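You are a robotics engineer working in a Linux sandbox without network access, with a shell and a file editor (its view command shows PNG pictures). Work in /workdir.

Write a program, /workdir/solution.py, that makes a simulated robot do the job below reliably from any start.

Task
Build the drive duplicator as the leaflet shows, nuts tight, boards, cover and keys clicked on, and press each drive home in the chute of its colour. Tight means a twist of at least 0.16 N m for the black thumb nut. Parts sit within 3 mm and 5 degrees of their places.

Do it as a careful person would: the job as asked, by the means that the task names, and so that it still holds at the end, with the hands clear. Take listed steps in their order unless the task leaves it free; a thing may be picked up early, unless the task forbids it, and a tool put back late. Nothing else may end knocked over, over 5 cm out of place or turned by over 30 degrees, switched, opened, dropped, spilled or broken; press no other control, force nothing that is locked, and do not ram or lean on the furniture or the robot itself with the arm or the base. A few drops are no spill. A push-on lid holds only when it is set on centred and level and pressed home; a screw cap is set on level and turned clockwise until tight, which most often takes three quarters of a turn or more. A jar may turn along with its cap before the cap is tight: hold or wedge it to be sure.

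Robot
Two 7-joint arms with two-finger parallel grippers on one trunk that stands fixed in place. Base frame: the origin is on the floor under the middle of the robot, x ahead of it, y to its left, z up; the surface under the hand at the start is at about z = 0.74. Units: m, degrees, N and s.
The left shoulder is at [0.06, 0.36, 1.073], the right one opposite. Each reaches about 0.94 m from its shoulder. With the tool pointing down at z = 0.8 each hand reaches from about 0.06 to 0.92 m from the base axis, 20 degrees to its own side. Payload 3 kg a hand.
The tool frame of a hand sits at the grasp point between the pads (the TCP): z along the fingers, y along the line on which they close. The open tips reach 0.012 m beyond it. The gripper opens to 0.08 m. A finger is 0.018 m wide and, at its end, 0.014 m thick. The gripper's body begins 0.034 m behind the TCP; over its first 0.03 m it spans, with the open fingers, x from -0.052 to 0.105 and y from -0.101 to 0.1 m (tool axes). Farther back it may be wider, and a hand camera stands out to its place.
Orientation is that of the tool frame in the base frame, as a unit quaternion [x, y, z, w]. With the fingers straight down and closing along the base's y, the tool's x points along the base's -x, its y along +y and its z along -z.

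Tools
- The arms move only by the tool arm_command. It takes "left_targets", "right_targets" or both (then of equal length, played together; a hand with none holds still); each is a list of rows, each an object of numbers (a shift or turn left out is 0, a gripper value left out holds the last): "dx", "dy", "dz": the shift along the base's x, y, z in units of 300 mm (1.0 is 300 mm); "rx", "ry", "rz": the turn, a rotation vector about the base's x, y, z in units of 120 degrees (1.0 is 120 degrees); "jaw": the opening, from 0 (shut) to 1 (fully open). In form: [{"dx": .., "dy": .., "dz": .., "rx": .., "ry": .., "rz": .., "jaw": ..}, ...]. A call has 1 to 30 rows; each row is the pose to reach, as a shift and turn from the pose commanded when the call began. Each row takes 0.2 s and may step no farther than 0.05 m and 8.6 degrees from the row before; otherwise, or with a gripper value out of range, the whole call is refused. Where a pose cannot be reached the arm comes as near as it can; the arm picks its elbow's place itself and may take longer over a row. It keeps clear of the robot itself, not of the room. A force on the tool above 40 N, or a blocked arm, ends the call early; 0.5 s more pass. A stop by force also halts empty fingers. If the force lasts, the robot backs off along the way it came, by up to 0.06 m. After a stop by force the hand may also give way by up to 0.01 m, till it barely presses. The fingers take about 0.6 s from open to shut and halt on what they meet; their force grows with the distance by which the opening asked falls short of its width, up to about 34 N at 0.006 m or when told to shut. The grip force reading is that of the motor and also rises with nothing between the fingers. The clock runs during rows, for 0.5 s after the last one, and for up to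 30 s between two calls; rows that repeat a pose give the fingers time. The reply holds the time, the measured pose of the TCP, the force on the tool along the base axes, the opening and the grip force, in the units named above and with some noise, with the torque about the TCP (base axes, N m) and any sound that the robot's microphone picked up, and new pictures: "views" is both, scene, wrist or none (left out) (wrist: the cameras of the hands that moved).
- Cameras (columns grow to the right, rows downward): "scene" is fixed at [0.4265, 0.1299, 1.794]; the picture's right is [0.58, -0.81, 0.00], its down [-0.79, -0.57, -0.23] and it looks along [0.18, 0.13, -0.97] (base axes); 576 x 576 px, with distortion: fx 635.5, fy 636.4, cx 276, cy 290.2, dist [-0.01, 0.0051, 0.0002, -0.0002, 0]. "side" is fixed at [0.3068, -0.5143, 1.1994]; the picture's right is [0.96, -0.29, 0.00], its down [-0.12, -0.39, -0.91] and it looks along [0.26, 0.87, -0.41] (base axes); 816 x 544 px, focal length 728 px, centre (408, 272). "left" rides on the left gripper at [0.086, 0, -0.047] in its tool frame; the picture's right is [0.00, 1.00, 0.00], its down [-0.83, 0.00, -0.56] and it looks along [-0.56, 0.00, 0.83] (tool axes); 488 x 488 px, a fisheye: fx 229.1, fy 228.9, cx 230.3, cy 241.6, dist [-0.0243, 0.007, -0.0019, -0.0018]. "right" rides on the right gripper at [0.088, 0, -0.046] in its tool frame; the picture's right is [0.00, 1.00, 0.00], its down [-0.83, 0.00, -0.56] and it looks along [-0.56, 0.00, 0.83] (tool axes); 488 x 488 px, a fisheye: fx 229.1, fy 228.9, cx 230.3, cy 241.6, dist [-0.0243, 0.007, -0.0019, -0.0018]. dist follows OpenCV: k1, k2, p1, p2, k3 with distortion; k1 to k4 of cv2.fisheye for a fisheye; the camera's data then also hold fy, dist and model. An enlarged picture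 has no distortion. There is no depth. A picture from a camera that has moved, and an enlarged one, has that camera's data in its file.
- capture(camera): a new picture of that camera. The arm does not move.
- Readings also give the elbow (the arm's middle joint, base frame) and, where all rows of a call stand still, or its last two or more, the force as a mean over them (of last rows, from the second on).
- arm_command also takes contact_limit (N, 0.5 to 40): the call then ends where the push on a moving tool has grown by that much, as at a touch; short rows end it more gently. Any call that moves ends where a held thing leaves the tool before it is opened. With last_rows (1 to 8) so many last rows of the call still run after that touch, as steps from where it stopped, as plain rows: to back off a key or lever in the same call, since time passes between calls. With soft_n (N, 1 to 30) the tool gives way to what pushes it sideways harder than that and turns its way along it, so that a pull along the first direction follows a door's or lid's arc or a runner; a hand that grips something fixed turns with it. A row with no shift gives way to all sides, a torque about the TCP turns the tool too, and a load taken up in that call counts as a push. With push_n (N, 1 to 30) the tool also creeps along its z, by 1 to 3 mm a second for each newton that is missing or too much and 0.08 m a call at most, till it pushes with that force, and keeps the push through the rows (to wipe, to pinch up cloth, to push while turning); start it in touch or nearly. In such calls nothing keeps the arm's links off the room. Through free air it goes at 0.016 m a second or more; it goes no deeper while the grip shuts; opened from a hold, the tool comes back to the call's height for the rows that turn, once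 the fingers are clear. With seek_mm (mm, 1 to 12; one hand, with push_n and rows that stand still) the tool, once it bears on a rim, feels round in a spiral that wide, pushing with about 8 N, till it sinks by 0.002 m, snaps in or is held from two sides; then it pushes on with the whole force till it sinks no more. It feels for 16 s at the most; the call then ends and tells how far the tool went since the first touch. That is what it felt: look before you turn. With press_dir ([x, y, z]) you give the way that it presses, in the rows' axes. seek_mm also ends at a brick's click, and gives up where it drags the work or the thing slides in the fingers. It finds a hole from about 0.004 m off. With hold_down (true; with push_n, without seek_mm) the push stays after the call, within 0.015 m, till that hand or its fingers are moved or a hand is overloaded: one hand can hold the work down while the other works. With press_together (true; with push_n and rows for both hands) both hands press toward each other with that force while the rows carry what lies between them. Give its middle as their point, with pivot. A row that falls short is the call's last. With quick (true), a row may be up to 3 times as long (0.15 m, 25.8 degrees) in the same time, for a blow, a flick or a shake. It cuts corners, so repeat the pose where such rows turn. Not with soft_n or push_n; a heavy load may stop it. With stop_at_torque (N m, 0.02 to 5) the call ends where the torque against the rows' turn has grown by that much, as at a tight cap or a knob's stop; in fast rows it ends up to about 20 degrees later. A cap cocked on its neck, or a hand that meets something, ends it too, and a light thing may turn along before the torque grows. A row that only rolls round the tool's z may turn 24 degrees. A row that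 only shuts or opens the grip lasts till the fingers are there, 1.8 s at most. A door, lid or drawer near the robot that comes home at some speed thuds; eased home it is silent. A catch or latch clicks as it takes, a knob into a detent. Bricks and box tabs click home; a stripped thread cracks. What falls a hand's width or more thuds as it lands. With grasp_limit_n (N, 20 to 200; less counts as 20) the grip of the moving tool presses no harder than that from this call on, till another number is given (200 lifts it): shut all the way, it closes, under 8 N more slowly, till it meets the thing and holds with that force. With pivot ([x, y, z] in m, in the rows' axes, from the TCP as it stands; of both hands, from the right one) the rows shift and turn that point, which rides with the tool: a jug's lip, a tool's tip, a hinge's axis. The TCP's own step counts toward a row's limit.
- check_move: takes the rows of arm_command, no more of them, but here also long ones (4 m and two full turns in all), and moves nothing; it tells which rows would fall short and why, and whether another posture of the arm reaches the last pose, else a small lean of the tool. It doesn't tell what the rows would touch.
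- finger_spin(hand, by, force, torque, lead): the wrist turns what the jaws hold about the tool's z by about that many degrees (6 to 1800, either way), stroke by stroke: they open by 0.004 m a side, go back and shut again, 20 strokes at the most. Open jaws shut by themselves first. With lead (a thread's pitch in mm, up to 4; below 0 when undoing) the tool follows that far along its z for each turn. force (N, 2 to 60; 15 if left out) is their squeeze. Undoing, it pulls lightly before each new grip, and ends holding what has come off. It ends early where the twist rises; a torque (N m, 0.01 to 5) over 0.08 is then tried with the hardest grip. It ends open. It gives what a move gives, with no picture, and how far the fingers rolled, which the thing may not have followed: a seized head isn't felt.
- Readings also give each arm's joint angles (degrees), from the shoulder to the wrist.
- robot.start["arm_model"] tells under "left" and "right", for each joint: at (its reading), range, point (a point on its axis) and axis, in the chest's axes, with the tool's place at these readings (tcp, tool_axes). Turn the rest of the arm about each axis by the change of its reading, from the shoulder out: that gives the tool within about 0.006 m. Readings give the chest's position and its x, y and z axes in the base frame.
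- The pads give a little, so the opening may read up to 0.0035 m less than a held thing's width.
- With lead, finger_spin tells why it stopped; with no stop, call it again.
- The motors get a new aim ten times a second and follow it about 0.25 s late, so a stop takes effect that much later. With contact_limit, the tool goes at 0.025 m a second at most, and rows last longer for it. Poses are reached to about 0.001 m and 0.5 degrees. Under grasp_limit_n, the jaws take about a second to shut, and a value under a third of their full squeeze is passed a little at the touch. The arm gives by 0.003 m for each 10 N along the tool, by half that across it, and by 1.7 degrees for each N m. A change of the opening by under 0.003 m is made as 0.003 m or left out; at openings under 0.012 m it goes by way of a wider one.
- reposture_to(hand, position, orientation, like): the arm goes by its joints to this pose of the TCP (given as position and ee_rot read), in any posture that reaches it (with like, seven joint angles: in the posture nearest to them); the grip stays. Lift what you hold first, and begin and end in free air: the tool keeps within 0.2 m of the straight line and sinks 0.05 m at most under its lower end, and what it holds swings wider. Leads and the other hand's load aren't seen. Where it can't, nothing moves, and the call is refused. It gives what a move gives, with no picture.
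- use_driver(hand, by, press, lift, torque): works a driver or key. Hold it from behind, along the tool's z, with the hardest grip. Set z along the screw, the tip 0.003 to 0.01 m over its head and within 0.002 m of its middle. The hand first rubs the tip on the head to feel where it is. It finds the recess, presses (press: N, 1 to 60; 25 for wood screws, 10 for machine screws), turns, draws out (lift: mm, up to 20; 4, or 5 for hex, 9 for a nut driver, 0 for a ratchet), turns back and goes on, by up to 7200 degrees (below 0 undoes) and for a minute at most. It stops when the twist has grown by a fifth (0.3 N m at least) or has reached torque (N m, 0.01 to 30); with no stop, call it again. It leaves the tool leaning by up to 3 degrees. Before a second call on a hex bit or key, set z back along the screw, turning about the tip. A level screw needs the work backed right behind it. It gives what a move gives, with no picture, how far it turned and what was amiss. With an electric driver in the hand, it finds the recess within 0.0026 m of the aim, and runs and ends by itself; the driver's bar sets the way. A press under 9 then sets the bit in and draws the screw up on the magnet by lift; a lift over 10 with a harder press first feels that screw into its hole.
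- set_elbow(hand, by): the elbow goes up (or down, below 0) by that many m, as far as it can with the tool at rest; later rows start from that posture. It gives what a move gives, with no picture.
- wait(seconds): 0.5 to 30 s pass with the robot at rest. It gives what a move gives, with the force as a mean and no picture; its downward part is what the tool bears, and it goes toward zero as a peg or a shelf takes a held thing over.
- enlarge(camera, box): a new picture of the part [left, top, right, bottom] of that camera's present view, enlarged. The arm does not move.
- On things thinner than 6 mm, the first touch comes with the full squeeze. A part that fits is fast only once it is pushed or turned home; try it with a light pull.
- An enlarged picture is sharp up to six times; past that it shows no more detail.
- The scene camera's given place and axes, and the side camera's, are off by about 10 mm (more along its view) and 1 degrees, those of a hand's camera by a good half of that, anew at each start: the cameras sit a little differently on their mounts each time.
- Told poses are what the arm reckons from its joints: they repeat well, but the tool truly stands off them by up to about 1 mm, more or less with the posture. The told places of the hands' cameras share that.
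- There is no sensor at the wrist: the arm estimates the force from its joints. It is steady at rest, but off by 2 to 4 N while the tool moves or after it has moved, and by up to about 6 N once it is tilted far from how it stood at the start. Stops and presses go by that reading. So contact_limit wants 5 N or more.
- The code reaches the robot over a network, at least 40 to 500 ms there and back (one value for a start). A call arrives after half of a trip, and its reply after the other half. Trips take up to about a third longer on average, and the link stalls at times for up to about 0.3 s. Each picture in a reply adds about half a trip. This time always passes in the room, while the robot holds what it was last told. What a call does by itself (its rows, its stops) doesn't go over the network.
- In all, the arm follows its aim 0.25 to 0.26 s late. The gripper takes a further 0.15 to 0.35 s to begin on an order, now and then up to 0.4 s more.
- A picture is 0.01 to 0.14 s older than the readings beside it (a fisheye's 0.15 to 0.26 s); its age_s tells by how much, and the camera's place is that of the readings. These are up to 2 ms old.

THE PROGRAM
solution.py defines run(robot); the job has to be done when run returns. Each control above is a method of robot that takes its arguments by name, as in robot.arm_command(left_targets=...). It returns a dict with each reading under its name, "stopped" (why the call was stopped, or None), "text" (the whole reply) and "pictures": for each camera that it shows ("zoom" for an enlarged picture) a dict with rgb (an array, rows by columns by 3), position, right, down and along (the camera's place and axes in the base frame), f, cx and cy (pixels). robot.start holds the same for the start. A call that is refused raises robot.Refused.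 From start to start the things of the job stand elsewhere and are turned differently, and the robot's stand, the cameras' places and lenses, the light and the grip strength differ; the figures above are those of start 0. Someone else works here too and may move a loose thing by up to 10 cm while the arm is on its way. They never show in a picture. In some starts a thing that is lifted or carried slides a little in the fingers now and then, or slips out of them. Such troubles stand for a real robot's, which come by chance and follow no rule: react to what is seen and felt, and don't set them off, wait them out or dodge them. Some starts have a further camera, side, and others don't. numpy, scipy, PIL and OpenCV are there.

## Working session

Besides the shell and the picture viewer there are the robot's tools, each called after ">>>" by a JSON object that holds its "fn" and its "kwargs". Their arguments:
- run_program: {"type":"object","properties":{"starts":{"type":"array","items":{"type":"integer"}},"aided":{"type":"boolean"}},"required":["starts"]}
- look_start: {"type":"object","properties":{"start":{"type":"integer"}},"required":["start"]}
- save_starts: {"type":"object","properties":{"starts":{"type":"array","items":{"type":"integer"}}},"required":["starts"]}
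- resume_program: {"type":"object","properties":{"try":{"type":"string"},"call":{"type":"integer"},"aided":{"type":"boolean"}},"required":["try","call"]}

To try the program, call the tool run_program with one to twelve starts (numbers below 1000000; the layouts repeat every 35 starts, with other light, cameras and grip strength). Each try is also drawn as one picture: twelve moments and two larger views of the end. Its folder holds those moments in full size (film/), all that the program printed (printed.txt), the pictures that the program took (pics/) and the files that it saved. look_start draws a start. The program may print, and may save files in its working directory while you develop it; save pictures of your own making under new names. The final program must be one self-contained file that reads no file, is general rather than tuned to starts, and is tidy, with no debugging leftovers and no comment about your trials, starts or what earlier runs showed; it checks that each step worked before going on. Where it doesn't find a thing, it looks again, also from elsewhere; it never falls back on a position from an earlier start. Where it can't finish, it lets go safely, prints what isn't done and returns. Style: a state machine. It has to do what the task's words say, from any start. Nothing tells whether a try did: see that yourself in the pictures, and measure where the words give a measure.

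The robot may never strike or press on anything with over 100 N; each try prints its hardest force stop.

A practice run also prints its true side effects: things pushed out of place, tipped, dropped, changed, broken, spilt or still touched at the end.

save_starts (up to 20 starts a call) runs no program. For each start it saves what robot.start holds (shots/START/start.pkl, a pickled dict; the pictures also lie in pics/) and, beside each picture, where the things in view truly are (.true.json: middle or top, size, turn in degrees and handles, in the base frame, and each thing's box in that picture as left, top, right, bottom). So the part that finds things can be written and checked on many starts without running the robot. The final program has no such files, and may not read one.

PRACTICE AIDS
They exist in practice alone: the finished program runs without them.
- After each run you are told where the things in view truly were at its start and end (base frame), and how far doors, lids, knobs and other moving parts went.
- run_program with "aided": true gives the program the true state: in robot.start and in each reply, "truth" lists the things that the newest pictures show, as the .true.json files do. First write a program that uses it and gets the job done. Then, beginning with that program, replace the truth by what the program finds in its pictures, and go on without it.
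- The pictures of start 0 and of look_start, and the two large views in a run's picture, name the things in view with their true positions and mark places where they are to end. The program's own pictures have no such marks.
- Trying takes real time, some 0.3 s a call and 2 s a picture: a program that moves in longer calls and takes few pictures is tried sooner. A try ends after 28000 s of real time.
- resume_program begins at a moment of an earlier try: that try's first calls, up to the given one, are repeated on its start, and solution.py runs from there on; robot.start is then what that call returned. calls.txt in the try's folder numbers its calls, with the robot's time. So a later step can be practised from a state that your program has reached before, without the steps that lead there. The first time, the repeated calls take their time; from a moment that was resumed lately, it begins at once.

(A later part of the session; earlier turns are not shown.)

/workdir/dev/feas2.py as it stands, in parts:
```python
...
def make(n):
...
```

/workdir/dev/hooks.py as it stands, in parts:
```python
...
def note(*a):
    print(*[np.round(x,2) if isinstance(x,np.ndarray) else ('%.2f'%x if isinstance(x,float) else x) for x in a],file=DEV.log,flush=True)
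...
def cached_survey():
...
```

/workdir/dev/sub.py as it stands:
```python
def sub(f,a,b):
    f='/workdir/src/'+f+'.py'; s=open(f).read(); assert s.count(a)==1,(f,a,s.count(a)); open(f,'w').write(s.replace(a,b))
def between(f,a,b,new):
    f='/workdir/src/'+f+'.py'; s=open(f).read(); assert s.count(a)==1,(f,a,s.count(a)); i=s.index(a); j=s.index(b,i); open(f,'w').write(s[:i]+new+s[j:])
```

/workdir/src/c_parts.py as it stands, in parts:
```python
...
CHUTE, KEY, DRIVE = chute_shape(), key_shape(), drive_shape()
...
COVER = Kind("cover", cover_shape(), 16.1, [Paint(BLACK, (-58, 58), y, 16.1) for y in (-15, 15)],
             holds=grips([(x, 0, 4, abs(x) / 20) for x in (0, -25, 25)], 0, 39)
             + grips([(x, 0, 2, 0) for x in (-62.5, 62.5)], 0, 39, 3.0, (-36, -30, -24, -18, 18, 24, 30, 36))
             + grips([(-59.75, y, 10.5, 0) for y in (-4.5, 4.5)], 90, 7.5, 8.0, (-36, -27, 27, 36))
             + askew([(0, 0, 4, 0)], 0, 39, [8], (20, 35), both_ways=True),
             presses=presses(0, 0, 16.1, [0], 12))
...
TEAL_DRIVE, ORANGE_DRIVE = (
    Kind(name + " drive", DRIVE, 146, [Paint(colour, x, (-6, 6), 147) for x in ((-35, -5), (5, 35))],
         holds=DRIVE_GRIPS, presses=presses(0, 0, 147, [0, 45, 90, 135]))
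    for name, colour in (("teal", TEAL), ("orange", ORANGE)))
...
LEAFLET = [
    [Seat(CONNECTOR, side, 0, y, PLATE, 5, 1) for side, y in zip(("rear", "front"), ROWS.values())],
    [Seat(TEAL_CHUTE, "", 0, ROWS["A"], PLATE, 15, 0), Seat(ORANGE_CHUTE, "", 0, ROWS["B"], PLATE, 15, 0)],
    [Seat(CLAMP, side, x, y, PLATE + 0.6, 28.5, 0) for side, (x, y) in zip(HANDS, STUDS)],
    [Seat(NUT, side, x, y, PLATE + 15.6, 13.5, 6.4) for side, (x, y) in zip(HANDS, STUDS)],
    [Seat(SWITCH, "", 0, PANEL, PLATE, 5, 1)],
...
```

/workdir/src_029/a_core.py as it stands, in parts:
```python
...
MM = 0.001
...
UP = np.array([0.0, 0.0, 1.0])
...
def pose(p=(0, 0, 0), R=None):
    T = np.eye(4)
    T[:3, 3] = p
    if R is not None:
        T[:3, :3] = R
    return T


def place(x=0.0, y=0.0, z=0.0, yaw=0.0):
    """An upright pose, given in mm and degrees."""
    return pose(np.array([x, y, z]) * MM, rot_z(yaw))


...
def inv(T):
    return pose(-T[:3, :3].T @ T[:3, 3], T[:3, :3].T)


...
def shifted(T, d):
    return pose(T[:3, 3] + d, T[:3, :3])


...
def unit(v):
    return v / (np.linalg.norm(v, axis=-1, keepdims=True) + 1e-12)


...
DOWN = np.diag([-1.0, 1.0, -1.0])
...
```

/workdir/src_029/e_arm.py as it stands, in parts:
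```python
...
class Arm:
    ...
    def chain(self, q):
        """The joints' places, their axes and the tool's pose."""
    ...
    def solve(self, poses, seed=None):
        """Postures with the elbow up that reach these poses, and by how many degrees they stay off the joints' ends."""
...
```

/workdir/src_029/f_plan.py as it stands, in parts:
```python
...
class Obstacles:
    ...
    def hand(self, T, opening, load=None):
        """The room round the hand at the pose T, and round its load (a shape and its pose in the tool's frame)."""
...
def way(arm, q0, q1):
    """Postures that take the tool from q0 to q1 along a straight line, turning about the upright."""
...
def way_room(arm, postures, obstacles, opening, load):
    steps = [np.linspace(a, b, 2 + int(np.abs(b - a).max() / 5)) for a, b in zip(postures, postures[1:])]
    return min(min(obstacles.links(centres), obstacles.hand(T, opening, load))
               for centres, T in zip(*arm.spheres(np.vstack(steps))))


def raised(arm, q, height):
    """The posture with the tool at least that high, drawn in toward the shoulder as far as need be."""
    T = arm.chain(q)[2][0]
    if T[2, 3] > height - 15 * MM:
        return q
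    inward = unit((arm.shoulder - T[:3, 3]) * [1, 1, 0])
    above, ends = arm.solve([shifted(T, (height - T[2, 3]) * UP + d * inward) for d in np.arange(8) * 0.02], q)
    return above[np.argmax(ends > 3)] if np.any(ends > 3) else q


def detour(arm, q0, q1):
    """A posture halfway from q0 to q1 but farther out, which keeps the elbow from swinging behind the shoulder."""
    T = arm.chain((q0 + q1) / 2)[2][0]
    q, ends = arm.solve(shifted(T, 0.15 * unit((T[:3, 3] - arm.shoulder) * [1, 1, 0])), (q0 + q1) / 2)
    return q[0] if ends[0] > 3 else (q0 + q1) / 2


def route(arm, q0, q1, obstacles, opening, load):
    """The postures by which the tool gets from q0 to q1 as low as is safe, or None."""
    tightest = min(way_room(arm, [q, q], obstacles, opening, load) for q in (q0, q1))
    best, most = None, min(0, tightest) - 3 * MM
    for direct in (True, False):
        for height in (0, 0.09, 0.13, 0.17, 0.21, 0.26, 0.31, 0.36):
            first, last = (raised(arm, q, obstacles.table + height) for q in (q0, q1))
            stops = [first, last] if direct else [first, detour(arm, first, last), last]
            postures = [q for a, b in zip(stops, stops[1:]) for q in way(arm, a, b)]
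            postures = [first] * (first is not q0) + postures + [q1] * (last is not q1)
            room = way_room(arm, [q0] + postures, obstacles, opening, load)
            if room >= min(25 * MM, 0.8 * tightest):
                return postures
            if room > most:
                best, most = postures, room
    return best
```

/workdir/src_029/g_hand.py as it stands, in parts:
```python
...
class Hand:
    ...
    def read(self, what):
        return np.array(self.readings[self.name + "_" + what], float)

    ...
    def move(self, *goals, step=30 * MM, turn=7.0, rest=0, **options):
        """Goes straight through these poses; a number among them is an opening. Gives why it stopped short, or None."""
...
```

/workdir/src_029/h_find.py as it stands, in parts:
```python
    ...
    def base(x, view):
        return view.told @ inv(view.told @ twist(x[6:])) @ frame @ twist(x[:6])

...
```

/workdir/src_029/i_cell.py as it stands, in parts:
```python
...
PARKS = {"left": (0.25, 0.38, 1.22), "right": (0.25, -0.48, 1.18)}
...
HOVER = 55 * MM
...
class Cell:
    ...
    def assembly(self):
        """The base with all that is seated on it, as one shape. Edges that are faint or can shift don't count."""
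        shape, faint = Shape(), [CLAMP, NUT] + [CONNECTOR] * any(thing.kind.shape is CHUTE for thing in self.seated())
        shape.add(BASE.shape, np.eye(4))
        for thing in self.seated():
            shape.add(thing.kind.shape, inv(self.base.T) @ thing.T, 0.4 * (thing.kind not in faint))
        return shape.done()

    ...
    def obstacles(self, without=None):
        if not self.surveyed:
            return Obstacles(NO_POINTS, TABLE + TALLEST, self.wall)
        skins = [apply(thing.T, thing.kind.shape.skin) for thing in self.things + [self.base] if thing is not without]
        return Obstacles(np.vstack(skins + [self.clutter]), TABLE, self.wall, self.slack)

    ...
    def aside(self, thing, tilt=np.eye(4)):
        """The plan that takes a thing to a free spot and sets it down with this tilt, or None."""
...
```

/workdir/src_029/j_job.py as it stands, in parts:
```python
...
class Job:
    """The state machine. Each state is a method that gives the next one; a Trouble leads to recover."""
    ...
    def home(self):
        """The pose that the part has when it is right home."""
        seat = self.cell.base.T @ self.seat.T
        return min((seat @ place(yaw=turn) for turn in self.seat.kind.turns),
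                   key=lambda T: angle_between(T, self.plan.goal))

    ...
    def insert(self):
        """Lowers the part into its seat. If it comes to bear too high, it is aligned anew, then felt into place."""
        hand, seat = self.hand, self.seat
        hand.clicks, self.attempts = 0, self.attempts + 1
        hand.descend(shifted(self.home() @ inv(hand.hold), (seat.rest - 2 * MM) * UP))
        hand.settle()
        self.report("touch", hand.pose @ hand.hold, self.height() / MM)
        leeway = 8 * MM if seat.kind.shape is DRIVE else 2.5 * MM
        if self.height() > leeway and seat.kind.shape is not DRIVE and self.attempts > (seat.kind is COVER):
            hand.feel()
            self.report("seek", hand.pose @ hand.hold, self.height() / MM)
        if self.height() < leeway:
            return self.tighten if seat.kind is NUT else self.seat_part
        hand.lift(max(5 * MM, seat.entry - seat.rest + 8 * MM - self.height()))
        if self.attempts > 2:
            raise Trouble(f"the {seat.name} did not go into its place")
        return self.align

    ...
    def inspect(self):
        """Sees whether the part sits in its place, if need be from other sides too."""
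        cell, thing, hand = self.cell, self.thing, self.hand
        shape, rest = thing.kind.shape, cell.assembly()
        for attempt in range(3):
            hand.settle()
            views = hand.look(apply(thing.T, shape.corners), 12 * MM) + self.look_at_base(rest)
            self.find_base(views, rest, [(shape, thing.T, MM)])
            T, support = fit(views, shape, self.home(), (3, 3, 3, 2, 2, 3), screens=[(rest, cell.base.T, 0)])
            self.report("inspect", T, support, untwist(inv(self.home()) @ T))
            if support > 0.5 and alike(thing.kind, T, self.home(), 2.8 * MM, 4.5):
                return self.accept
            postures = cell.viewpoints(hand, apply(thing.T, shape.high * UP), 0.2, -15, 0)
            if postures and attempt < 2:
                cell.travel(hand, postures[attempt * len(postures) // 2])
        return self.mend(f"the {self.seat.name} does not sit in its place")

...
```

```bash
cd /workdir && grep -n -A42 "== white key" runs/028_start28/log.txt | head -48 | cut -c1-200; ls runs/028_start28/cell* | tail -3
```

```text
458:== white key -> white key left cost 1.03 w 15.00 at [ 0.  0. 14.] z [ 0.  0. -1.] askew 0 call 932 pic 256 t 1599
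459-   #933 1254.2 r repo  [449.3 -83.2 954.4] F [0.4 0.  0.9] w18.6 g0 
460-   #934 1256.3 r repo  [ 349.3 -281.5 1067.2] F [ 0.  -0.1  0.2] w18.6 g0 
461-   #935 1258.4 r repo  [ 249.8 -480.4 1180.4] F [ 1.5 -1.5  0.9] w18.6 g0 
462-   #936 1260.1 l repo  [ 402.4  429.2 1082.8] F [-1.2 -1.2 -0.4] w42.8 g0 
463-   #937 1262.0 l repo  [554.1 478.1 945.7] F [-0.1 -1.9  2.2] w42.8 g0 
464-   #938 1263.8 l repo  [705.5 527.5 808.7] F [0.8 0.3 1.6] w42.8 g0 
465-   #939 1265.2 l arm_  [705.4 527.6 809.1] F [1.2 0.1 1.7] w24.6 g0 
466-  sight 1.00 0.57 true-est [ 1.2 -1.7 -0.4] y0.0 foot0.0
467-  level true-est [ 1.1 -1.4 -0.8] y0.0 foot0.0 inB [-369.1   87.8    0. ] y-18.0
468-   #941 1266.2 l arm_  [706.3 526.  809.1] F [-0.6 -0.4  1.1] w24.6 g0 
469-   #942 1269.6 l arm_ {'contact_limit': 7.0} [706.  526.8 755.1] F [-0.2 -1.7  2.3] w24.6 g0 
470-   #943 1271.2 l arm_  [706.  526.8 755. ] F [ 0.  -1.7  2.6] w0.0 g26 
471-!! TROUBLE in pick : the fingers did not get hold of the white key
472-   #945 1273.2 l arm_  [706.3 526.7 809.5] F [-0.7 -3.2 -0.8] w0.0 g27 
473-!! TROUBLE in recover : no clear way was found for the left arm
474-!! after recover: [('white key cap', [758, 547, 746], -111.0, 0)] missing ['white key']
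475-   #948 1276.9 l arm_  [705.6 526.3 864.9] F [ 0.4 -0.3  1. ] w0.0 g27 
476-   #950 1282.2 l repo  [674.8 440.6 964.8] F [-0.3 -1.2  0.5] w0.0 g27 
477-   #951 1286.1 l repo  [ 643.5  355.1 1066. ] F [ 3.5 -0.8  2.7] w0.0 g27 
478-   #952 1287.9 l arm_  [ 643.6  355.2 1065.9] F [ 3.5 -0.9  2.7] w80.0 g0 
479-   #964 1293.7 l repo  [ 663.5  326.1 1065.8] F [-0.5  0.3  0.5] w80.0 g0 
480-   #965 1296.3 l repo  [ 683.5  297.2 1065.5] F [ 0.1 -0.9  1.3] w80.0 g0 
481-!! examine white key [757. 547.] 277 -> True white key z0.0 t0 y-0  true [(0, -111.0, 6)] 0s
482-!! after recover: [('white key cap', [758, 547, 746], -111.0, 0)] missing []
483:== white key -> white key left cost 3.06 w 15.00 at [-5.  0. 16.] z [ 0.41  0.   -0.91] askew 0 call 976 pic 277 t 1636
484-   #977 1308.9 l repo  [720.3 420.  938.2] F [-0.3 -2.   0.4] w80.0 g0 
485-   #978 1311.1 l repo  [757.1 542.7 810.6] F [ 0.1 -1.3  1.8] w80.0 g0 
486-   #979 1312.7 l arm_  [757.1 542.6 811. ] F [ 0.  -0.2  2.3] w25.3 g0 
487-  sight 1.00 0.33 true-est [ 1.7 -0.6 -1.7] y0.0 foot0.0
488-  level true-est [ 1.7 -1.8 -0.8] y0.0 foot0.0 inB [-393.8  138.6    0. ] y-18.0
489-   #981 1313.7 l arm_  [756.8 543.8 810.9] F [ 0.8 -0.6  0.8] w25.3 g0 
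490-   #982 1317.0 l arm_ {'contact_limit': 7.0} [757.4 543.9 757.2] F [ 2.6  0.7 -0.1] w25.3 g0 
491-   #983 1318.4 l arm_  [757.2 543.9 757.2] F [2.5 0.8 0. ] w13.6 g34 
492-   #984 1319.4 l arm_  [757.  544.  811.8] F [ 1.1 -1.1  1.7] w13.6 g33 
493-   #985 1320.7 l repo  [755.7 544.9 870.1] F [-1.   0.2 -0.4] w13.6 g34 
494-   #986 1323.9 l repo  [654.4 355.9 870.2] F [1.7 0.6 1.3] w13.6 g34 
495-   #987 1327.3 l repo  [552.4 168.4 870.4] F [ 1.  -0.8  0.4] w13.6 g34 
496-   #988 1328.3 l repo  [552.9 168.  809.7] F [ 1.4 -1.5  1.8] w13.6 g34 
497-  align 0.83 0.72 [ 0.28  0.26 -0.12 -0.19 -1.71  0.3 ] true-est [-1.2  0.8 -0.6] y0.0 foot53.0 base true-est [-0.3 -0.1 -0.9] y0.5 foot0.0
498-   #995 1332.3 l arm_  [552.5 167.9 809.6] F [1.5 0.  3.4] w13.6 g34 
499-   #996 1333.8 l arm_ {'contact_limit': 7.0} [552.2 167.8 794.2] F [ 1.5 -1.1  3.1] w13.6 g34 
500-   #997 1334.5 l arm_  [552.1 167.8 794.2] F [ 1.4 -1.1  3. ] w13.6 g34 
501-   #998 1336.0 l arm_ {'contact_limit': 7.0} [552.  166.9 784.2] F [ 2.8 -0.5 -1.1] w13.6 g34 heard: snap STOP: stopped in row 3 (left hand): the force on the tool changed by as much as was asked;
502-  touch -1.09 true-est [-0.9 -0.3 -1. ] y0.0 foot27.0 inB [  1.5 -47.   27. ] y159.0
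503-   #1000 1338.1 l arm_  [552.  167.  784.3] F [ 3.7 -2.4 -1.2] w13.6 g34 
504-  push -0.99 true-est [-0.9 -0.4 -1.1] y0.0 foot27.0 inB [  1.5 -47.   27. ] y159.0
505-   #1001 1339.3 l arm_  [551.8 167.9 785.1] F [ 1.4 -1.6  1. ] w18.4 g0 ls: cannot access 'runs/028_start28/cell*': No such file or directory
```

```bash
cd /workdir && python3 - <<'E'
exec(open('/workdir/dev/sub.py').read())
between('f_plan','def raised(arm','def detour(','''def stepped(arm, q, height=0.0, left=np.inf):
    """The posture with the tool at least that high and at most that far left, drawn in as far as need be."""
    T = arm.chain(q)[2][0]
    shift = np.array([0, min(0, left - T[1, 3]), max(0, height - T[2, 3])])
    if np.linalg.norm(shift) < 15 * MM:
        return q
    inward = unit((arm.shoulder - T[:3, 3]) * [1, 1, 0])
    there, ends = arm.solve([shifted(T, shift + d * inward) for d in np.arange(8) * 0.02], q)
    return there[np.argmax(ends > 3)] if np.any(ends > 3) else q


''')
s=open('/workdir/src/f_plan.py').read()
i=s.index('def route(')
s=s[:i]+'''def route(arm, q0, q1, obstacles, opening, load):
    """The postures by which the tool gets from q0 to q1 as low and as straight as is safe, or None.

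    If need be, it draws away from the wall before it turns, or goes round farther out."""
    tightest = min(way_room(arm, [q, q], obstacles, opening, load) for q in (q0, q1))
    best, most = None, min(0, tightest) - 3 * MM
    for direct, off_wall in ((True, 0), (True, 0.2), (False, 0), (False, 0.2)):
        for height in (0, 0.09, 0.13, 0.17, 0.21, 0.26, 0.31, 0.36):
            ends = [stepped(arm, q, obstacles.table + height) for q in (q0, q1)]
            first, last = (stepped(arm, q, left=obstacles.wall - off_wall) for q in ends)
            if off_wall and first is ends[0] and last is ends[1]:
                break
            stops = [ends[0], first] + ([] if direct else [detour(arm, first, last)]) + [last, ends[1]]
            postures = [q for a, b in zip(stops, stops[1:]) if a is not b for q in way(arm, a, b)]
            postures = [ends[0]] * (ends[0] is not q0) + postures + [q1] * (ends[1] is not q1)
            room = way_room(arm, [q0] + postures, obstacles, opening, load)
            if room >= min(25 * MM, 0.8 * tightest):
                return postures
            if room > most:
                best, most = postures, room
    return best
'''
open('/workdir/src/f_plan.py','w').write(s)
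E
cat > dev/t63.py <<'E'
exec(open('/workdir/dev/feas2.py').read().split("if __name__")[0])
cell=make(34); th=[t for t in cell.things if t.kind is COVER][0]
p=cell.aside(th); h=p.hand
def show(q0,q1,ob,op):
    t0=time.time(); P=route(h.arm,q0,q1,ob,op,None)
    print('tight',[round(way_room(h.arm,[q,q],ob,op,None)*1e3) for q in (q0,q1)],'%.1fs'%(time.time()-t0))
    if P:
        for a,b in zip([q0]+P,P): print('  ',b.round(0),h.arm.chain(b)[2][0][:3,3].round(2),round(way_room(h.arm,[a,b],ob,op,None)*1e3))
T=shifted(p.start@p.grip.first,HOVER*UP); q=h.arm.solve(T,p.first)[0][0]
print(h.posture,h.pose[:3,3],cell.wall)
show(h.posture,q,cell.obstacles(),h.width)
show(h.arm.solve(pose(PARKS['left'],DOWN))[0][0],q,cell.obstacles(),h.width)
E
OMP_NUM_THREADS=1 python3 dev/t63.py
```

```text
[-15.4 -12.4   1.7 134.4   0.4  57.9 -14. ] [0.517 0.471 1.059] 0.5940000000000001
tight [14, 4] 0.2s
   [ -4. -14.   0. 137.  -0.  58.  -4.] [0.52 0.39 1.06] 14
   [  1.  17.  -1. 114. -16.  60. -43.] [0.62 0.39 0.94] 90
   [  8.  40.  -5. 102. -51.  42. -61.] [0.72 0.39 0.82] 59
   [ -4.  40.  -7. 102. -56.  35. -67.] [0.72 0.52 0.82] 4
tight [105, 4] 0.0s
   [ -7. -30.   0. 144.  -8.  75. -39.] [0.41 0.43 1.09] 68
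   [ -6.   7.  -1. 128. -29.  54. -57.] [0.57 0.48 0.95] 33
   [ -4.  40.  -7. 102. -56.  35. -67.] [0.72 0.52 0.82] 4
```

```bash
cd /workdir; grep -A75 "== teal drive" runs/028_start29/log.txt | grep -vE "repo " | cut -c1-175 | head -70
```

```text
== teal drive -> teal drive right cost 4.09 w 26.00 at [  4.  -0. 140.] z [-0.34  0.   -0.94] askew 0 call 1039 pic 296 t 1704
   #1045 1352.8 r arm_  [830.7 -87.4 939.8] F [ 1.9 -0.1 -0.2] w36.1 g0 
  sight 0.67 0.84 true-est [ 0.2 -2.8  1.5] y0.6 foot4.0
  level true-est [ 0.2 -2.8  1.5] y0.6 foot4.0 inB [201.7 207.    4. ] y-8.0
   #1048 1354.1 r arm_  [829.  -82.4 939.6] F [ 1.1 -0.2 -1.9] w36.1 g0 
   #1049 1357.8 r arm_ {'contact_limit': 7.0} [829.6 -81.9 882.3] F [ 1.3  0.3 -0.6] w36.1 g0 
   #1050 1359.0 r arm_  [829.2 -82.2 882.3] F [ 1.3  0.5 -0.3] w26.2 g32 
   #1051 1360.1 r arm_  [829.6 -81.6 937.3] F [ 0.5  2.  -6.8] w26.1 g32 
  align 0.92 0.78 [-0.67 -0.32  0.67  0.75  1.1   1.37] true-est [ 0.9 -1.9  1.2] y1.8 foot84.0 base true-est [ 0.3  0.7 -0.3] y0.7 foot0.0
   #1058 1366.4 r arm_  [649.4  94.6 963.5] F [ 1.   2.5 -6.4] w26.1 g32 
   #1059 1367.8 r arm_ {'contact_limit': 7.0} [649.4  95.3 948.2] F [ 0.2  1.7 -5.4] w26.1 g32 
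   #1060 1368.8 r arm_  [649.4  95.3 948.6] F [ 0.3  1.4 -5.5] w26.1 g32 
   #1061 1370.5 r arm_ {'contact_limit': 7.0} [649.7  95.  937.6] F [ 1.1  1.  -7.3] w26.1 g32  STOP: stopped in row 5 (right hand): the force on the tool changed by as much a
  touch 33.20 true-est [-0.3 -2.5  1. ] y1.9 foot59.0 inB [ 2.  49.1 59. ] y1.0
   #1063 1372.3 r arm_  [649.7  94.5 949.9] F [ 2.5  0.8 -6. ] w26.1 g32 
  align 0.90 0.78 [-0.35 -0.28  0.4   0.72  0.63  1.31] true-est [ 0.7 -1.4  0.7] y1.6 foot71.0 base true-est [ 0.4  0.8 -0.4] y0.7 foot0.0
   #1069 1377.0 r arm_  [649.3  96.1 950.7] F [ 1.5  0.8 -6.4] w26.1 g32 
   #1070 1377.8 r arm_ {'contact_limit': 7.0} [649.1  96.3 947.9] F [ 1.7  0.7 -5. ] w26.1 g32 
   #1071 1378.6 r arm_  [649.1  96.3 948.1] F [ 1.8  0.6 -5. ] w26.1 g32 
   #1072 1380.1 r arm_ {'contact_limit': 7.0} [649.1  96.2 940.2] F [ 2.  -0.4 -6.8] w26.1 g32  STOP: stopped in row 5 (right hand): the force on the tool changed by as much a
  touch 35.38 true-est [-0.1 -2.5  1.7] y1.6 foot62.0 inB [ 2.  49.1 62. ] y1.0
   #1074 1382.0 r arm_  [648.8  96.3 949.9] F [ 2.3  2.3 -8. ] w26.1 g32 
  align 0.90 0.81 [-0.16 -0.48  0.25  0.83  0.37  1.58] true-est [ 0.4 -1.6  1.8] y1.9 foot72.0 base true-est [ 0.6  0.5 -0.3] y0.7 foot0.0
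   #1080 1386.5 r arm_  [649.2  95.5 950.4] F [ 2.2  2.7 -7.3] w26.1 g32 
   #1081 1387.3 r arm_ {'contact_limit': 7.0} [649.1  96.  948.3] F [ 2.4  1.9 -6.8] w26.1 g32 
   #1082 1388.1 r arm_  [649.1  95.9 948.4] F [ 2.4  1.8 -6.9] w26.1 g32 
   #1083 1389.7 r arm_ {'contact_limit': 7.0} [649.1  96.2 939.1] F [ 2.3  2.7 -5.3] w26.1 g32  STOP: stopped in row 5 (right hand): the force on the tool changed by as much a
  touch 34.31 true-est [-0.  -2.7  1.8] y2.1 foot61.0 inB [ 2.  49.1 61. ] y1.0
   #1085 1391.5 r arm_  [649.   95.3 950.2] F [ 2.7  1.7 -6.2] w26.1 g32 
!! TROUBLE in insert : the teal drive did not go into its place
   #1088 1394.7 r arm_  [ 649.1   95.3 1005.4] F [ 2.1  2.4 -8. ] w26.1 g32 
!! after recover: [('source drive', [649, 97, 1034], -82.0, 0), ('source drive', [602, 107, 1015], 40.0, 40), ('source drive', [512, 166, 1016], 40.0, 40)] missing []
  down 0.84 [ 0.11 -0.19 -0.    0.74 -0.06  1.43] true-est [ 2.6 -0.4  1.6] y1.7 foot22.0 inB [ 168.  -232.2   22. ] y85.0
   #1120 1414.2 r arm_  [390.1 -97.8 900.8] F [ 1.5 -0.7 -6.2] w26.1 g32 
   #1121 1416.2 r arm_ {'contact_limit': 7.0} [391.1 -98.  878.5] F [ 1.7  0.  -2.9] w26.1 g32 
   #1122 1417.6 r arm_  [391.  -98.  877.6] F [1.2 0.7 1.1] w36.1 g0 
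   #1123 1418.4 r arm_  [392.  -97.7 882.1] F [ 0.7 -0.1 -1.4] w36.1 g0 
   #1124 1419.4 r arm_  [392.1 -98.4 936.7] F [ 0.4  1.2 -2.4] w36.1 g0 
== teal drive -> teal drive left cost 2.73 w 26.00 at [  0.   0. 138.] z [ 0.  0. -1.] askew 0 call 1124 pic 332 t 1798
   #1131 1431.8 l arm_  [ 387.6 -100.4  932.9] F [ 0.   0.2 -0.4] w36.0 g0 
  sight 0.88 0.85 true-est [-0.4  0.5 -0.6] y-0.5 foot0.0
  level true-est [-0.4  0.5 -0.6] y-0.5 foot0.0 inB [ 164.9 -232.8    0. ] y84.0
   #1133 1432.8 l arm_  [389.4 -97.1 932.5] F [-0.5  0.4 -0.8] w36.0 g0 
   #1134 1436.2 l arm_ {'contact_limit': 7.0} [389.4 -97.8 878.9] F [-1.6 -0.4 -0.2] w36.0 g0 
   #1135 1437.5 l arm_  [389.5 -98.  879. ] F [-1.  -1.   0.3] w26.1 g32 
   #1136 1438.7 l arm_  [388.7 -97.  933.6] F [-0.6 -0.6 -6.4] w26.1 g32 
  align 0.84 0.81 [-0.02  0.32  0.03 -0.14  0.06 -0.43] true-est [ 0.4 -0.5 -1.2] y-0.5 foot82.0 base true-est [-0.4 -0.9 -0.3] y0.0 foot0.0
   #1146 1451.0 l arm_  [649.1 100.  961. ] F [ 0.2  0.2 -7.5] w26.1 g32 
   #1147 1452.4 l arm_ {'contact_limit': 7.0} [649.5  99.4 946.1] F [-0.6  0.2 -7.8] w26.1 g32 
  align 0.85 0.77 [ 0.03  0.36  0.05  0.06  0.03 -0.19] true-est [ 0.5 -0.3 -1.5] y0.2 foot67.0 base true-est [-0.4 -0.7 -0.6] y0.0 foot0.0
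   #1153 1456.8 l arm_  [649.6  99.5 946.2] F [-1.6 -0.3 -6.5] w26.1 g31 
   #1154 1457.5 l arm_ {'contact_limit': 7.0} [649.4  99.5 946.2] F [-1.8 -0.2 -6.5] w26.1 g32 
   #1155 1458.3 l arm_  [649.4  99.5 946.2] F [-1.8 -0.3 -6.3] w26.1 g32 
   #1156 1459.8 l arm_ {'contact_limit': 7.0} [649.   99.6 938.7] F [-1.6  0.  -5.6] w26.1 g32  STOP: stopped in row 4 (left hand): the force on the tool changed by as much as
  touch 35.71 true-est [-0.  -0.7 -1.1] y-0.2 foot60.0 inB [ 1.1 50.2 60. ] y0.0
   #1158 1462.4 l arm_  [650.2 100.3 949. ] F [-0.9 -0.1 -6.5] w26.1 g32 
  align 0.86 0.78 [-0.06  0.35  0.03  0.06  0.09 -0.18] true-est [ 1.4 -0.5 -1.2] y-0.3 foot70.0 base true-est [-0.2 -0.6 -0.4] y0.0 foot0.0
   #1164 1466.4 l arm_  [649.4  99.1 949.3] F [-1.3  1.  -7.1] w26.1 g32 
   #1165 1467.2 l arm_ {'contact_limit': 7.0} [649.2  98.8 945.7] F [-0.1  0.9 -6.5] w26.1 g31 
   #1166 1468.0 l arm_  [649.2  98.8 945.9] F [ 0.1  1.  -6.5] w26.1 g32 
   #1167 1471.0 l arm_ {'contact_limit': 7.0} [649.3  99.4 901.2] F [-1.2 -1.5 -5.9] w26.1 g32 
  touch -1.96 true-est [-0.7 -0.  -1.2] y0.2 foot22.0 inB [ 0.  49.4 22. ] y0.0
   #1169 1473.5 l arm_  [649.3  99.4 901.3] F [-1.1  0.5 -1.6] w30.1 g0 
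   #1170 1474.3 l arm_  [649.2  99.5 905.2] F [-1.5  0.2 -1.1] w30.1 g0 
   #1171 1475.3 l arm_  [649.4  99.3 959.9] F [-1.3 -0.6 -1.6] w30.1 g0 
   #1173 1479.7 l arm_  [648.2  99.1 944.7] F [-0.5 -0.6  0.3] w0.0 g25 
   #1174 1480.4 l arm_  [648.6 100.4 944.7] F [-1.4 -0.5 -1.1] w0.0 g24 
   #1175 1482.8 l arm_ {'contact_limit': 7.0} [648.5  99.9 919.3] F [-2.   0.5 -0.1] w0.0 g24  STOP: stopped in row 8 (left hand): the force on the tool changed by as much as 
  tips -4.84 true-est [ 0.5 -0.1  0.9] y0.0 foot20.0 inB [ 0.  49.4 20. ] y0.0
   #1177 1485.5 l arm_  [647.9 100.2 919.3] F [-0.6  0.2  7.3] w0.0 g25 
```

```bash
cd /workdir && grep -A50 "== teal drive" runs/028_start31/log.txt | grep -vE "repo " | cut -c1-175 | head -50
```

```text
== teal drive -> teal drive right cost 19.72 w 26.00 at [  3.   0. 140.] z [-0.26  0.   -0.97] askew 10 call 1138 pic 338 t 1929
   #1141 1681.8 r arm_  [ 866.2 -125.9  939. ] F [1.1 1.7 0.5] w40.0 g0 
  sight 0.81 0.60 true-est [0.1 0.4 0.4] y0.6 foot4.0
  level true-est [0.1 0.4 0.4] y0.6 foot4.0 inB [ 319.7 -224.     4. ] y-92.0
   #1143 1683.5 r arm_  [ 866.9 -125.   938.6] F [ 2.2  1.7 -0.4] w40.0 g0 
   #1144 1687.0 r arm_ {'contact_limit': 7.0} [ 867.4 -125.1  882.3] F [ 1.8  1.  -1.3] w40.0 g0 
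   #1145 1688.5 r arm_  [ 866.  -125.2  883.5] F [-0.2  1.8  2.5] w29.0 g38 
   #1146 1689.9 r arm_  [ 867.2 -124.9  937.9] F [ 1.5  0.6 -6.6] w26.1 g38 
  gauge 0.75 [ 1.89 -0.16 -0.36  0.3  -0.25  0.19] true-est [ 0.7 -0.9 -5. ] y0.1 foot56.0 inB [ 330.8 -223.6   56. ] y-95.0
  align 0.80 0.73 [ 1.92 -0.17 -0.35 -0.32 -0.3   0.11] true-est [ 0.5 -0.6 -3.1] y0.3 foot79.0 base true-est [ 1.4 -1.1  0.6] y0.3 foot0.0
   #1158 1703.3 r arm_  [537.9 135.5 961.4] F [ 1.9  0.2 -6.2] w26.1 g38 
   #1159 1704.8 r arm_ {'contact_limit': 7.0} [537.7 135.5 945.1] F [ 1.9  1.  -5.9] w26.1 g38 
  align 0.92 0.73 [1.99 0.64 0.19 0.56 0.34 0.51] true-est [ 1.7 -0.6 -3.3] y0.5 foot63.0 base true-est [ 0.6 -0.8  1.8] y0.6 foot0.0
   #1165 1711.0 r arm_  [540.  133.9 945.9] F [ 1.6  0.7 -6.7] w26.1 g38 
   #1166 1712.0 r arm_ {'contact_limit': 7.0} [539.8 133.8 945.6] F [ 0.7  0.2 -5.7] w26.1 g38 
  align 0.78 0.70 [ 1.96  0.72  0.39 -0.04  0.64  0.36] true-est [ 2.1 -1.1 -3.1] y0.5 foot63.0 base true-est [ 0.4 -0.7  1.9] y0.6 foot0.0
   #1172 1718.1 r arm_  [540.8 133.9 944.7] F [ 1.5  0.4 -6. ] w26.1 g38 
   #1173 1719.1 r arm_ {'contact_limit': 7.0} [540.7 133.9 944.8] F [ 1.4  0.3 -6. ] w26.1 g38 
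   #1174 1720.0 r arm_  [540.7 133.9 944.8] F [ 1.6  0.3 -6. ] w26.1 g38 
   #1175 1723.5 r arm_ {'contact_limit': 7.0} [540.5 134.4 901.7] F [ 0.8  1.  -2.5] w26.1 g38  STOP: stopped in row 12 (right hand): the force on the tool changed by as much 
  touch -0.40 true-est [ 1.5 -1.1 -2.2] y0.5 foot20.0 inB [ 1.6 49.  20. ] y0.0
   #1177 1726.3 r arm_  [541.1 133.7 902.1] F [0.8 1.6 2.4] w30.2 g0 
   #1178 1727.3 r arm_  [541.8 133.6 905.3] F [0.9 0.2 0.4] w30.2 g0 
   #1179 1728.4 r arm_  [542.  133.3 960.8] F [ 1.5 -0.5 -0.9] w30.2 g0 
   #1181 1733.1 r arm_  [536.1 134.7 941.6] F [0.6 2.4 1.3] w0.0 g29 
   #1182 1734.1 r arm_  [535.1 134.7 942. ] F [1.9 2.2 0.4] w0.0 g29 
   #1183 1736.7 r arm_ {'contact_limit': 7.0} [535.7 134.5 918.9] F [0.8 1.3 0.7] w0.0 g29  STOP: stopped in row 8 (right hand): the force on the tool changed by as much as wa
  tips -2.72 true-est [-0.1 -0.5  3.4] y0.6 foot20.0 inB [ 0.6 49.  20. ] y0.0
   #1185 1739.7 r arm_  [534.7 134.1 918.7] F [2.3 1.7 8.2] w0.0 g29 
   #1186 1741.4 r arm_  [534.6 133.6 918.5] F [ 1.   0.4 14.9] w0.0 g30 
   #1187 1743.2 r arm_  [534.2 133.7 917.6] F [ 2.   0.7 22.6] w0.0 g29 heard: snap
   #1188 1744.9 r arm_  [533.5 133.6 917.7] F [0.8 1.2 0.9] w0.0 g29 
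  press -3.92 true-est [-0.1 -0.5  2.4] y0.6 foot19.0 inB [ 0.6 49.  19. ] y0.0
   #1189 1746.0 r arm_  [535.2 133.7 929.2] F [ 1.5  0.8 -0.1] w0.0 g28 
   #1190 1747.2 r arm_  [535.4 134.1 984. ] F [ 1.2 -1.3 -0.1] w0.0 g29 
   #1191 1748.5 r arm_  [535.5 134.1 984.1] F [ 0.5 -0.7 -0.1] w40.0 g0 
  inspect 0.92 [-0.46 13.94  0.92  5.44  0.03  0.6 ] true-est [ 1.3 -7.8 -0.3] y0.6 foot19.0 inB [ 0.6 49.  19. ] y0.0
  inspect 0.97 [ 0.86  2.95  0.07  1.15 -0.47  0.64] true-est [ 0.6 -1.8  0.4] y0.4 foot19.0 inB [ 0.6 49.  19. ] y0.0
  inspect 0.98 [ 1.12  3.34 -0.11  1.23 -0.5   0.4 ] true-est [ 1.2 -2.7  0.9] y0.4 foot19.0 inB [ 0.6 49.  19. ] y0.0
```

```bash
cd /workdir && cat src/d_fit.py; grep -n "def alike" -A10 src/*.py
```

```text
# ---------------------------------------------------------------- fitting a shape to the edges in pictures

def tones(rgb):
    """Brightness and two colour channels in which a step counts alike in light and in shade."""
    return cv2.transform(np.log(rgb.astype(np.float32) + 14), TONES)


def total(image):
    return cv2.transform(image, np.ones((1, image.shape[2]), np.float32))


def sample(image, uv):
    flat = np.ascontiguousarray(uv, np.float32).reshape(-1, uv.shape[-2] if uv.ndim > 2 else 1, 2)
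    parts = [cv2.remap(image, flat[i:i + 30000], None, cv2.INTER_LINEAR, borderMode=cv2.BORDER_REPLICATE)
             for i in range(0, len(flat), 30000)]
    return np.concatenate(parts).reshape(uv.shape[:-1] + image.shape[2:])


@functools.lru_cache(maxsize=14)
def smoothed(view, sigma):
    return tones(cv2.GaussianBlur(view.rgb.astype(np.float32), (0, 0), sigma))


def directions(image, faint):
    """The direction of the edge in each pixel, as cosine and sine of twice its angle, short where it is faint."""
    gx, gy = (cv2.Sobel(image, cv2.CV_32F, *order, scale=1 / 8) for order in ((1, 0), (0, 1)))
    a, b = total(gx * gx - gy * gy), 2 * total(gx * gy)
    length = cv2.magnitude(a, b) + np.float32(faint ** 2)
    return cv2.merge([a / length, b / length])


@functools.lru_cache(maxsize=8)
def edge_directions(view, sigma):
    return directions(smoothed(view, sigma), 0.03 / sigma)


class Outline:
    """The edge points of a shape at the pose T that one view shows, less those behind other things."""

    def __init__(self, view, shape, T, screens=(), most=420):
        eye = view.T[:3, 3]
        index, points = shape.visible(apply(inv(T), eye))
        world = apply(T, points)
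        uv = view.project(world)
        step = view.project(world + 0.2 * MM * shape.along[index] @ T[:3, :3].T) - uv
        scale = view.f[0] * MM / np.linalg.norm(world - eye, axis=1)
        keep = view.inside(uv, 4) & (np.linalg.norm(step, axis=1) > 0.05 * scale)
        keep &= (world - eye) @ view.T[:3, 2] > 0
        for other, at, grow in list(screens) + view.screens:
            back = inv(at)
            keep[keep] = ~other.hides(apply(back, world[keep]), apply(back, eye), grow)
        keep = np.flatnonzero(keep)
        if len(keep) > most:
            keep = keep[np.linspace(0, len(keep) - 1, most).astype(int)]
        self.view, self.index, self.points, self.uv = view, index[keep], points[keep], uv[keep]
        self.weight = shape.weight[self.index]
        self.along = unit(step[keep])
        self.normal = self.along[:, ::-1] * [1, -1]
        self.scale = float(np.median(scale[keep])) if len(keep) else 1.0

    def steps(self, reach):
        """The strength of the picture's steps across each edge point, up to reach pixels to either side."""
        gap = max(0.5, reach / 14)
        image = smoothed(self.view, 0.7 if gap < 1 else 1.4)
        offsets = np.arange(-math.ceil(reach / gap) - 2, math.ceil(reach / gap) + 3) * gap
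        line = self.uv[:, None] + offsets[:, None] * self.normal[:, None]
        wide = np.clip(0.3 * self.scale, 1.0, 2.0)
        profile = sum(sample(image, line + k * wide * self.along[:, None]) for k in (-1, 0, 1)) / 3
        return offsets[2:-2], np.linalg.norm(profile[:, 3:-1] + 0.5 * profile[:, 4:]
                                             - profile[:, 1:-3] - 0.5 * profile[:, :-4], axis=2) / (2 * gap)

    def match(self, reach):
        """Finds the step nearest to each edge point; a point without one gets no trust."""
        offsets, strength = self.steps(reach)
        floor = min(1.5 * np.percentile(strength, 30) + 0.004, 0.05)
        peak = np.zeros(strength.shape, bool)
        peak[:, 1:-1] = (strength[:, 1:-1] >= strength[:, :-2]) & (strength[:, 1:-1] > strength[:, 2:])
        clear = np.maximum(strength - floor, 0)
        merit = peak * clear / (clear + 0.05) * np.exp(-1.2 * (offsets / reach) ** 2)
        k = np.clip(merit.argmax(1), 1, len(offsets) - 2)
        n = np.arange(len(k))
        before, at, after = strength[n, k - 1], strength[n, k], strength[n, k + 1]
        fine = np.clip(0.5 * (before - after) / np.minimum(before - 2 * at + after, -1e-9), -0.5, 0.5)
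        self.reach, self.offset = reach, offsets[k] + fine * (offsets[1] - offsets[0])
        self.found = self.uv + self.offset[:, None] * self.normal
        self.trust = (merit[n, k] > 0) * clear[n, k] / (clear[n, k] + 0.012)
        return self

    def misses(self, T):
        return np.sum((self.view.project(apply(T, self.points)) - self.found) * self.normal, 1)

    def support(self):
        """The share of the edge points that have a step in the picture right on them."""
        near = np.abs(self.offset) < 0.7 + 0.25 * self.scale
        return float(np.sum(self.weight * near * np.minimum(1, 2 * self.trust))), float(np.sum(self.weight))


def twist(x):
    """The pose for a shift in mm and a turn in degrees."""
    return pose(np.asarray(x[:3]) * MM, rot(np.radians(x[3:6])))


def untwist(T):
    return np.r_[T[:3, 3] / MM, np.degrees(rotvec(T))]


def adjust(sights, x, spread, reaches, screens=()):
    """Changes the numbers x until in each sight (view, shape, placing) the shape lies on the view's edges.

    placing(x, view) gives the shape's pose, spread how far each number may be from nought, and reaches how
    far (mm) each round looks for an edge. Gives the numbers and the share of the edges that were found."""
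    stiff = np.diag(1 / np.asarray(spread, float) ** 2)
    for reach in tuple(reaches) + (None,):
        outlines = [(Outline(view, shape, placing(x, view), screens), placing) for view, shape, placing in sights]
        outlines = [(o.match(max(2.0, (reach or 0.5) * o.scale)), placing) for o, placing in outlines
                    if len(o.index) >= 8]
        if not outlines:
            return x, 0.0
        for _ in range(3 if reach else 0):
            normal, pull = stiff.copy(), stiff @ x
            for o, placing in outlines:
                r = o.misses(placing(x, o.view))
                J = np.stack([o.misses(placing(x + 0.02 * e, o.view)) - r for e in np.eye(len(x))], 1) / 0.02
                w = o.weight * o.trust / (1 + (r / (0.3 * o.reach)) ** 2) ** 2
                w *= min(1.0, 24 / len(r)) / (0.25 ** 2 + (0.06 * o.scale) ** 2)
                normal += J.T @ (J * w[:, None])
                pull += J.T @ (w * r)
            x = x - np.linalg.solve(normal, pull)
    found, sought = np.sum([o.support() for o, _ in outlines], 0)
    return x, found / sought


def fit(views, shape, T, spread, reaches=(2.0, 1.0, 0.5, 0.4), screens=(), prior=None):
    """The shape's pose, sought from T on, and its share of edges found.

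    spread tells how far it may be from prior, in mm and degrees along the shape's own axes."""
    pivot, back = pose(shape.middle), pose(-shape.middle)
    frame = (T if prior is None else prior) @ pivot
    sights = [(view, shape, lambda x, _: frame @ twist(x) @ back) for view in views]
    x, support = adjust(sights, untwist(inv(frame) @ T @ pivot), spread, reaches, screens)
    return frame @ twist(x) @ back, support


def lattice(axes, reach, step):
    """Shifts of up to reach mm along two axes."""
    n = np.arange(-round(reach / step), round(reach / step) + 1) * step * MM
    return np.stack(np.meshgrid(n, n), -1).reshape(-1, 2) @ np.asarray(axes, float)


def sweep(views, shape, poses, shifts, screens=(), count=3):
    """Tries each pose at each shift, and gives the few at which the pictures' edges run most like the shape's."""
    found = []
    for T in poses:
        score, weight = np.zeros(len(shifts)), 1e-6
        for view in views:
            o = Outline(view, shape, T, screens, 200)
            if len(o.index) < 8:
                continue
            sigma = 0.7 if o.scale < 2 else 1.4 if o.scale < 5 else 2.8
            world = apply(T, o.points)
            slope = np.stack([view.project(world + 2 * MM * e) - o.uv for e in np.eye(3)], 1) / (2 * MM)
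            edges = sample(edge_directions(view, sigma), o.uv[:, None] + shifts @ slope)
            x, y = o.normal.T
            score += np.einsum("nkc,nc->k", edges, np.stack([x * x - y * y, 2 * x * y], 1) * o.weight[:, None])
            weight += o.weight.sum()
        found.append((score.max() / weight, shifted(T, shifts[score.argmax()])))
    return [T for _, T in sorted(found, key=lambda f: -f[0])[:count]]


def best_fit(views, shape, poses, spread, reaches=(1.5, 1.0, 0.5, 0.4), screens=()):
    return max((fit(views, shape, T, spread, reaches, screens) for T in poses), key=lambda found: found[1])
src/h_find.py:111:def alike(kind, A, B, distance=4 * MM, angle=6):
src/h_find.py-112-    """Whether two poses are about the same for a thing of this kind."""
src/h_find.py-113-    return np.linalg.norm(A[:3, 3] - B[:3, 3]) < distance and (
src/h_find.py-114-        kind.round or min(angle_between(A @ place(yaw=turn), B) for turn in kind.turns) < angle)
src/h_find.py-115-
src/h_find.py-116-
src/h_find.py-117-def grounded(shape, T):
src/h_find.py-118-    """The pose T, set upright on the table. A drive may stand a little higher, in its rack."""
src/h_find.py-119-    return pose((*T[:2, 3], TABLE + 2 * MM * (shape is DRIVE)), rot_z(yaw_of(T)))
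src/h_find.py-120-
src/h_find.py-121-
```

```bash
cd /workdir && python3 - <<'E'
exec(open('/workdir/dev/sub.py').read())
sub('j_job','''        if self.height() > leeway and seat.kind.shape is not DRIVE and self.attempts > (seat.kind is COVER):''','''        if self.height() > leeway and self.attempts > (seat.kind is COVER):''')
sub('j_job','''        shape, rest = thing.kind.shape, cell.assembly()
''','''        shape, rest = thing.kind.shape, cell.assembly()
        tilt = 0.2 if shape is DRIVE else 2
''')
sub('j_job','''(3, 3, 3, 2, 2, 3), screens=[(rest''','''(3, 3, 3, tilt, tilt, 3), screens=[(rest''')
E
cat > dev/e15.py <<'E'
cached_survey()
LEAFLET[:]=[LEAFLET[0],LEAFLET[1],LEAFLET[8]]
_insert=Job.insert; OFF={}
def insert(self):
    if self.thing.kind.shape is DRIVE:
        rng=np.random.default_rng(int(abs(self.cell.base.T[0,3])*1e3)+(self.thing.kind is TEAL_DRIVE))
        a=rng.uniform(0,6.28); off=OFF.setdefault(self.thing.kind,(2.4*math.cos(a),2.4*math.sin(a),rng.choice([-1.2,1.2])))
        note('!! offset',np.array(off))
        self.hand.hold=self.hand.hold@place(off[0],off[1],0,yaw=off[2])
        self.hand.move(shifted(self.home(),(self.seat.entry+5*MM)*UP)@inv(self.hand.hold))
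        r=_insert(self)
        self.hand.hold=self.hand.hold@inv(place(off[0],off[1],0,yaw=off[2]))
        return r
    return _insert(self)
insert.__name__='insert'; Job.insert=insert
E
grep -n "def place" -A3 src/a_core.py; python3 dev/build.py dev/e15.py
```

```text
36:def place(x=0.0, y=0.0, z=0.0, yaw=0.0):
37-    """An upright pose, given in mm and degrees."""
38-    return pose(np.array([x, y, z]) * MM, rot_z(yaw))
39-
```

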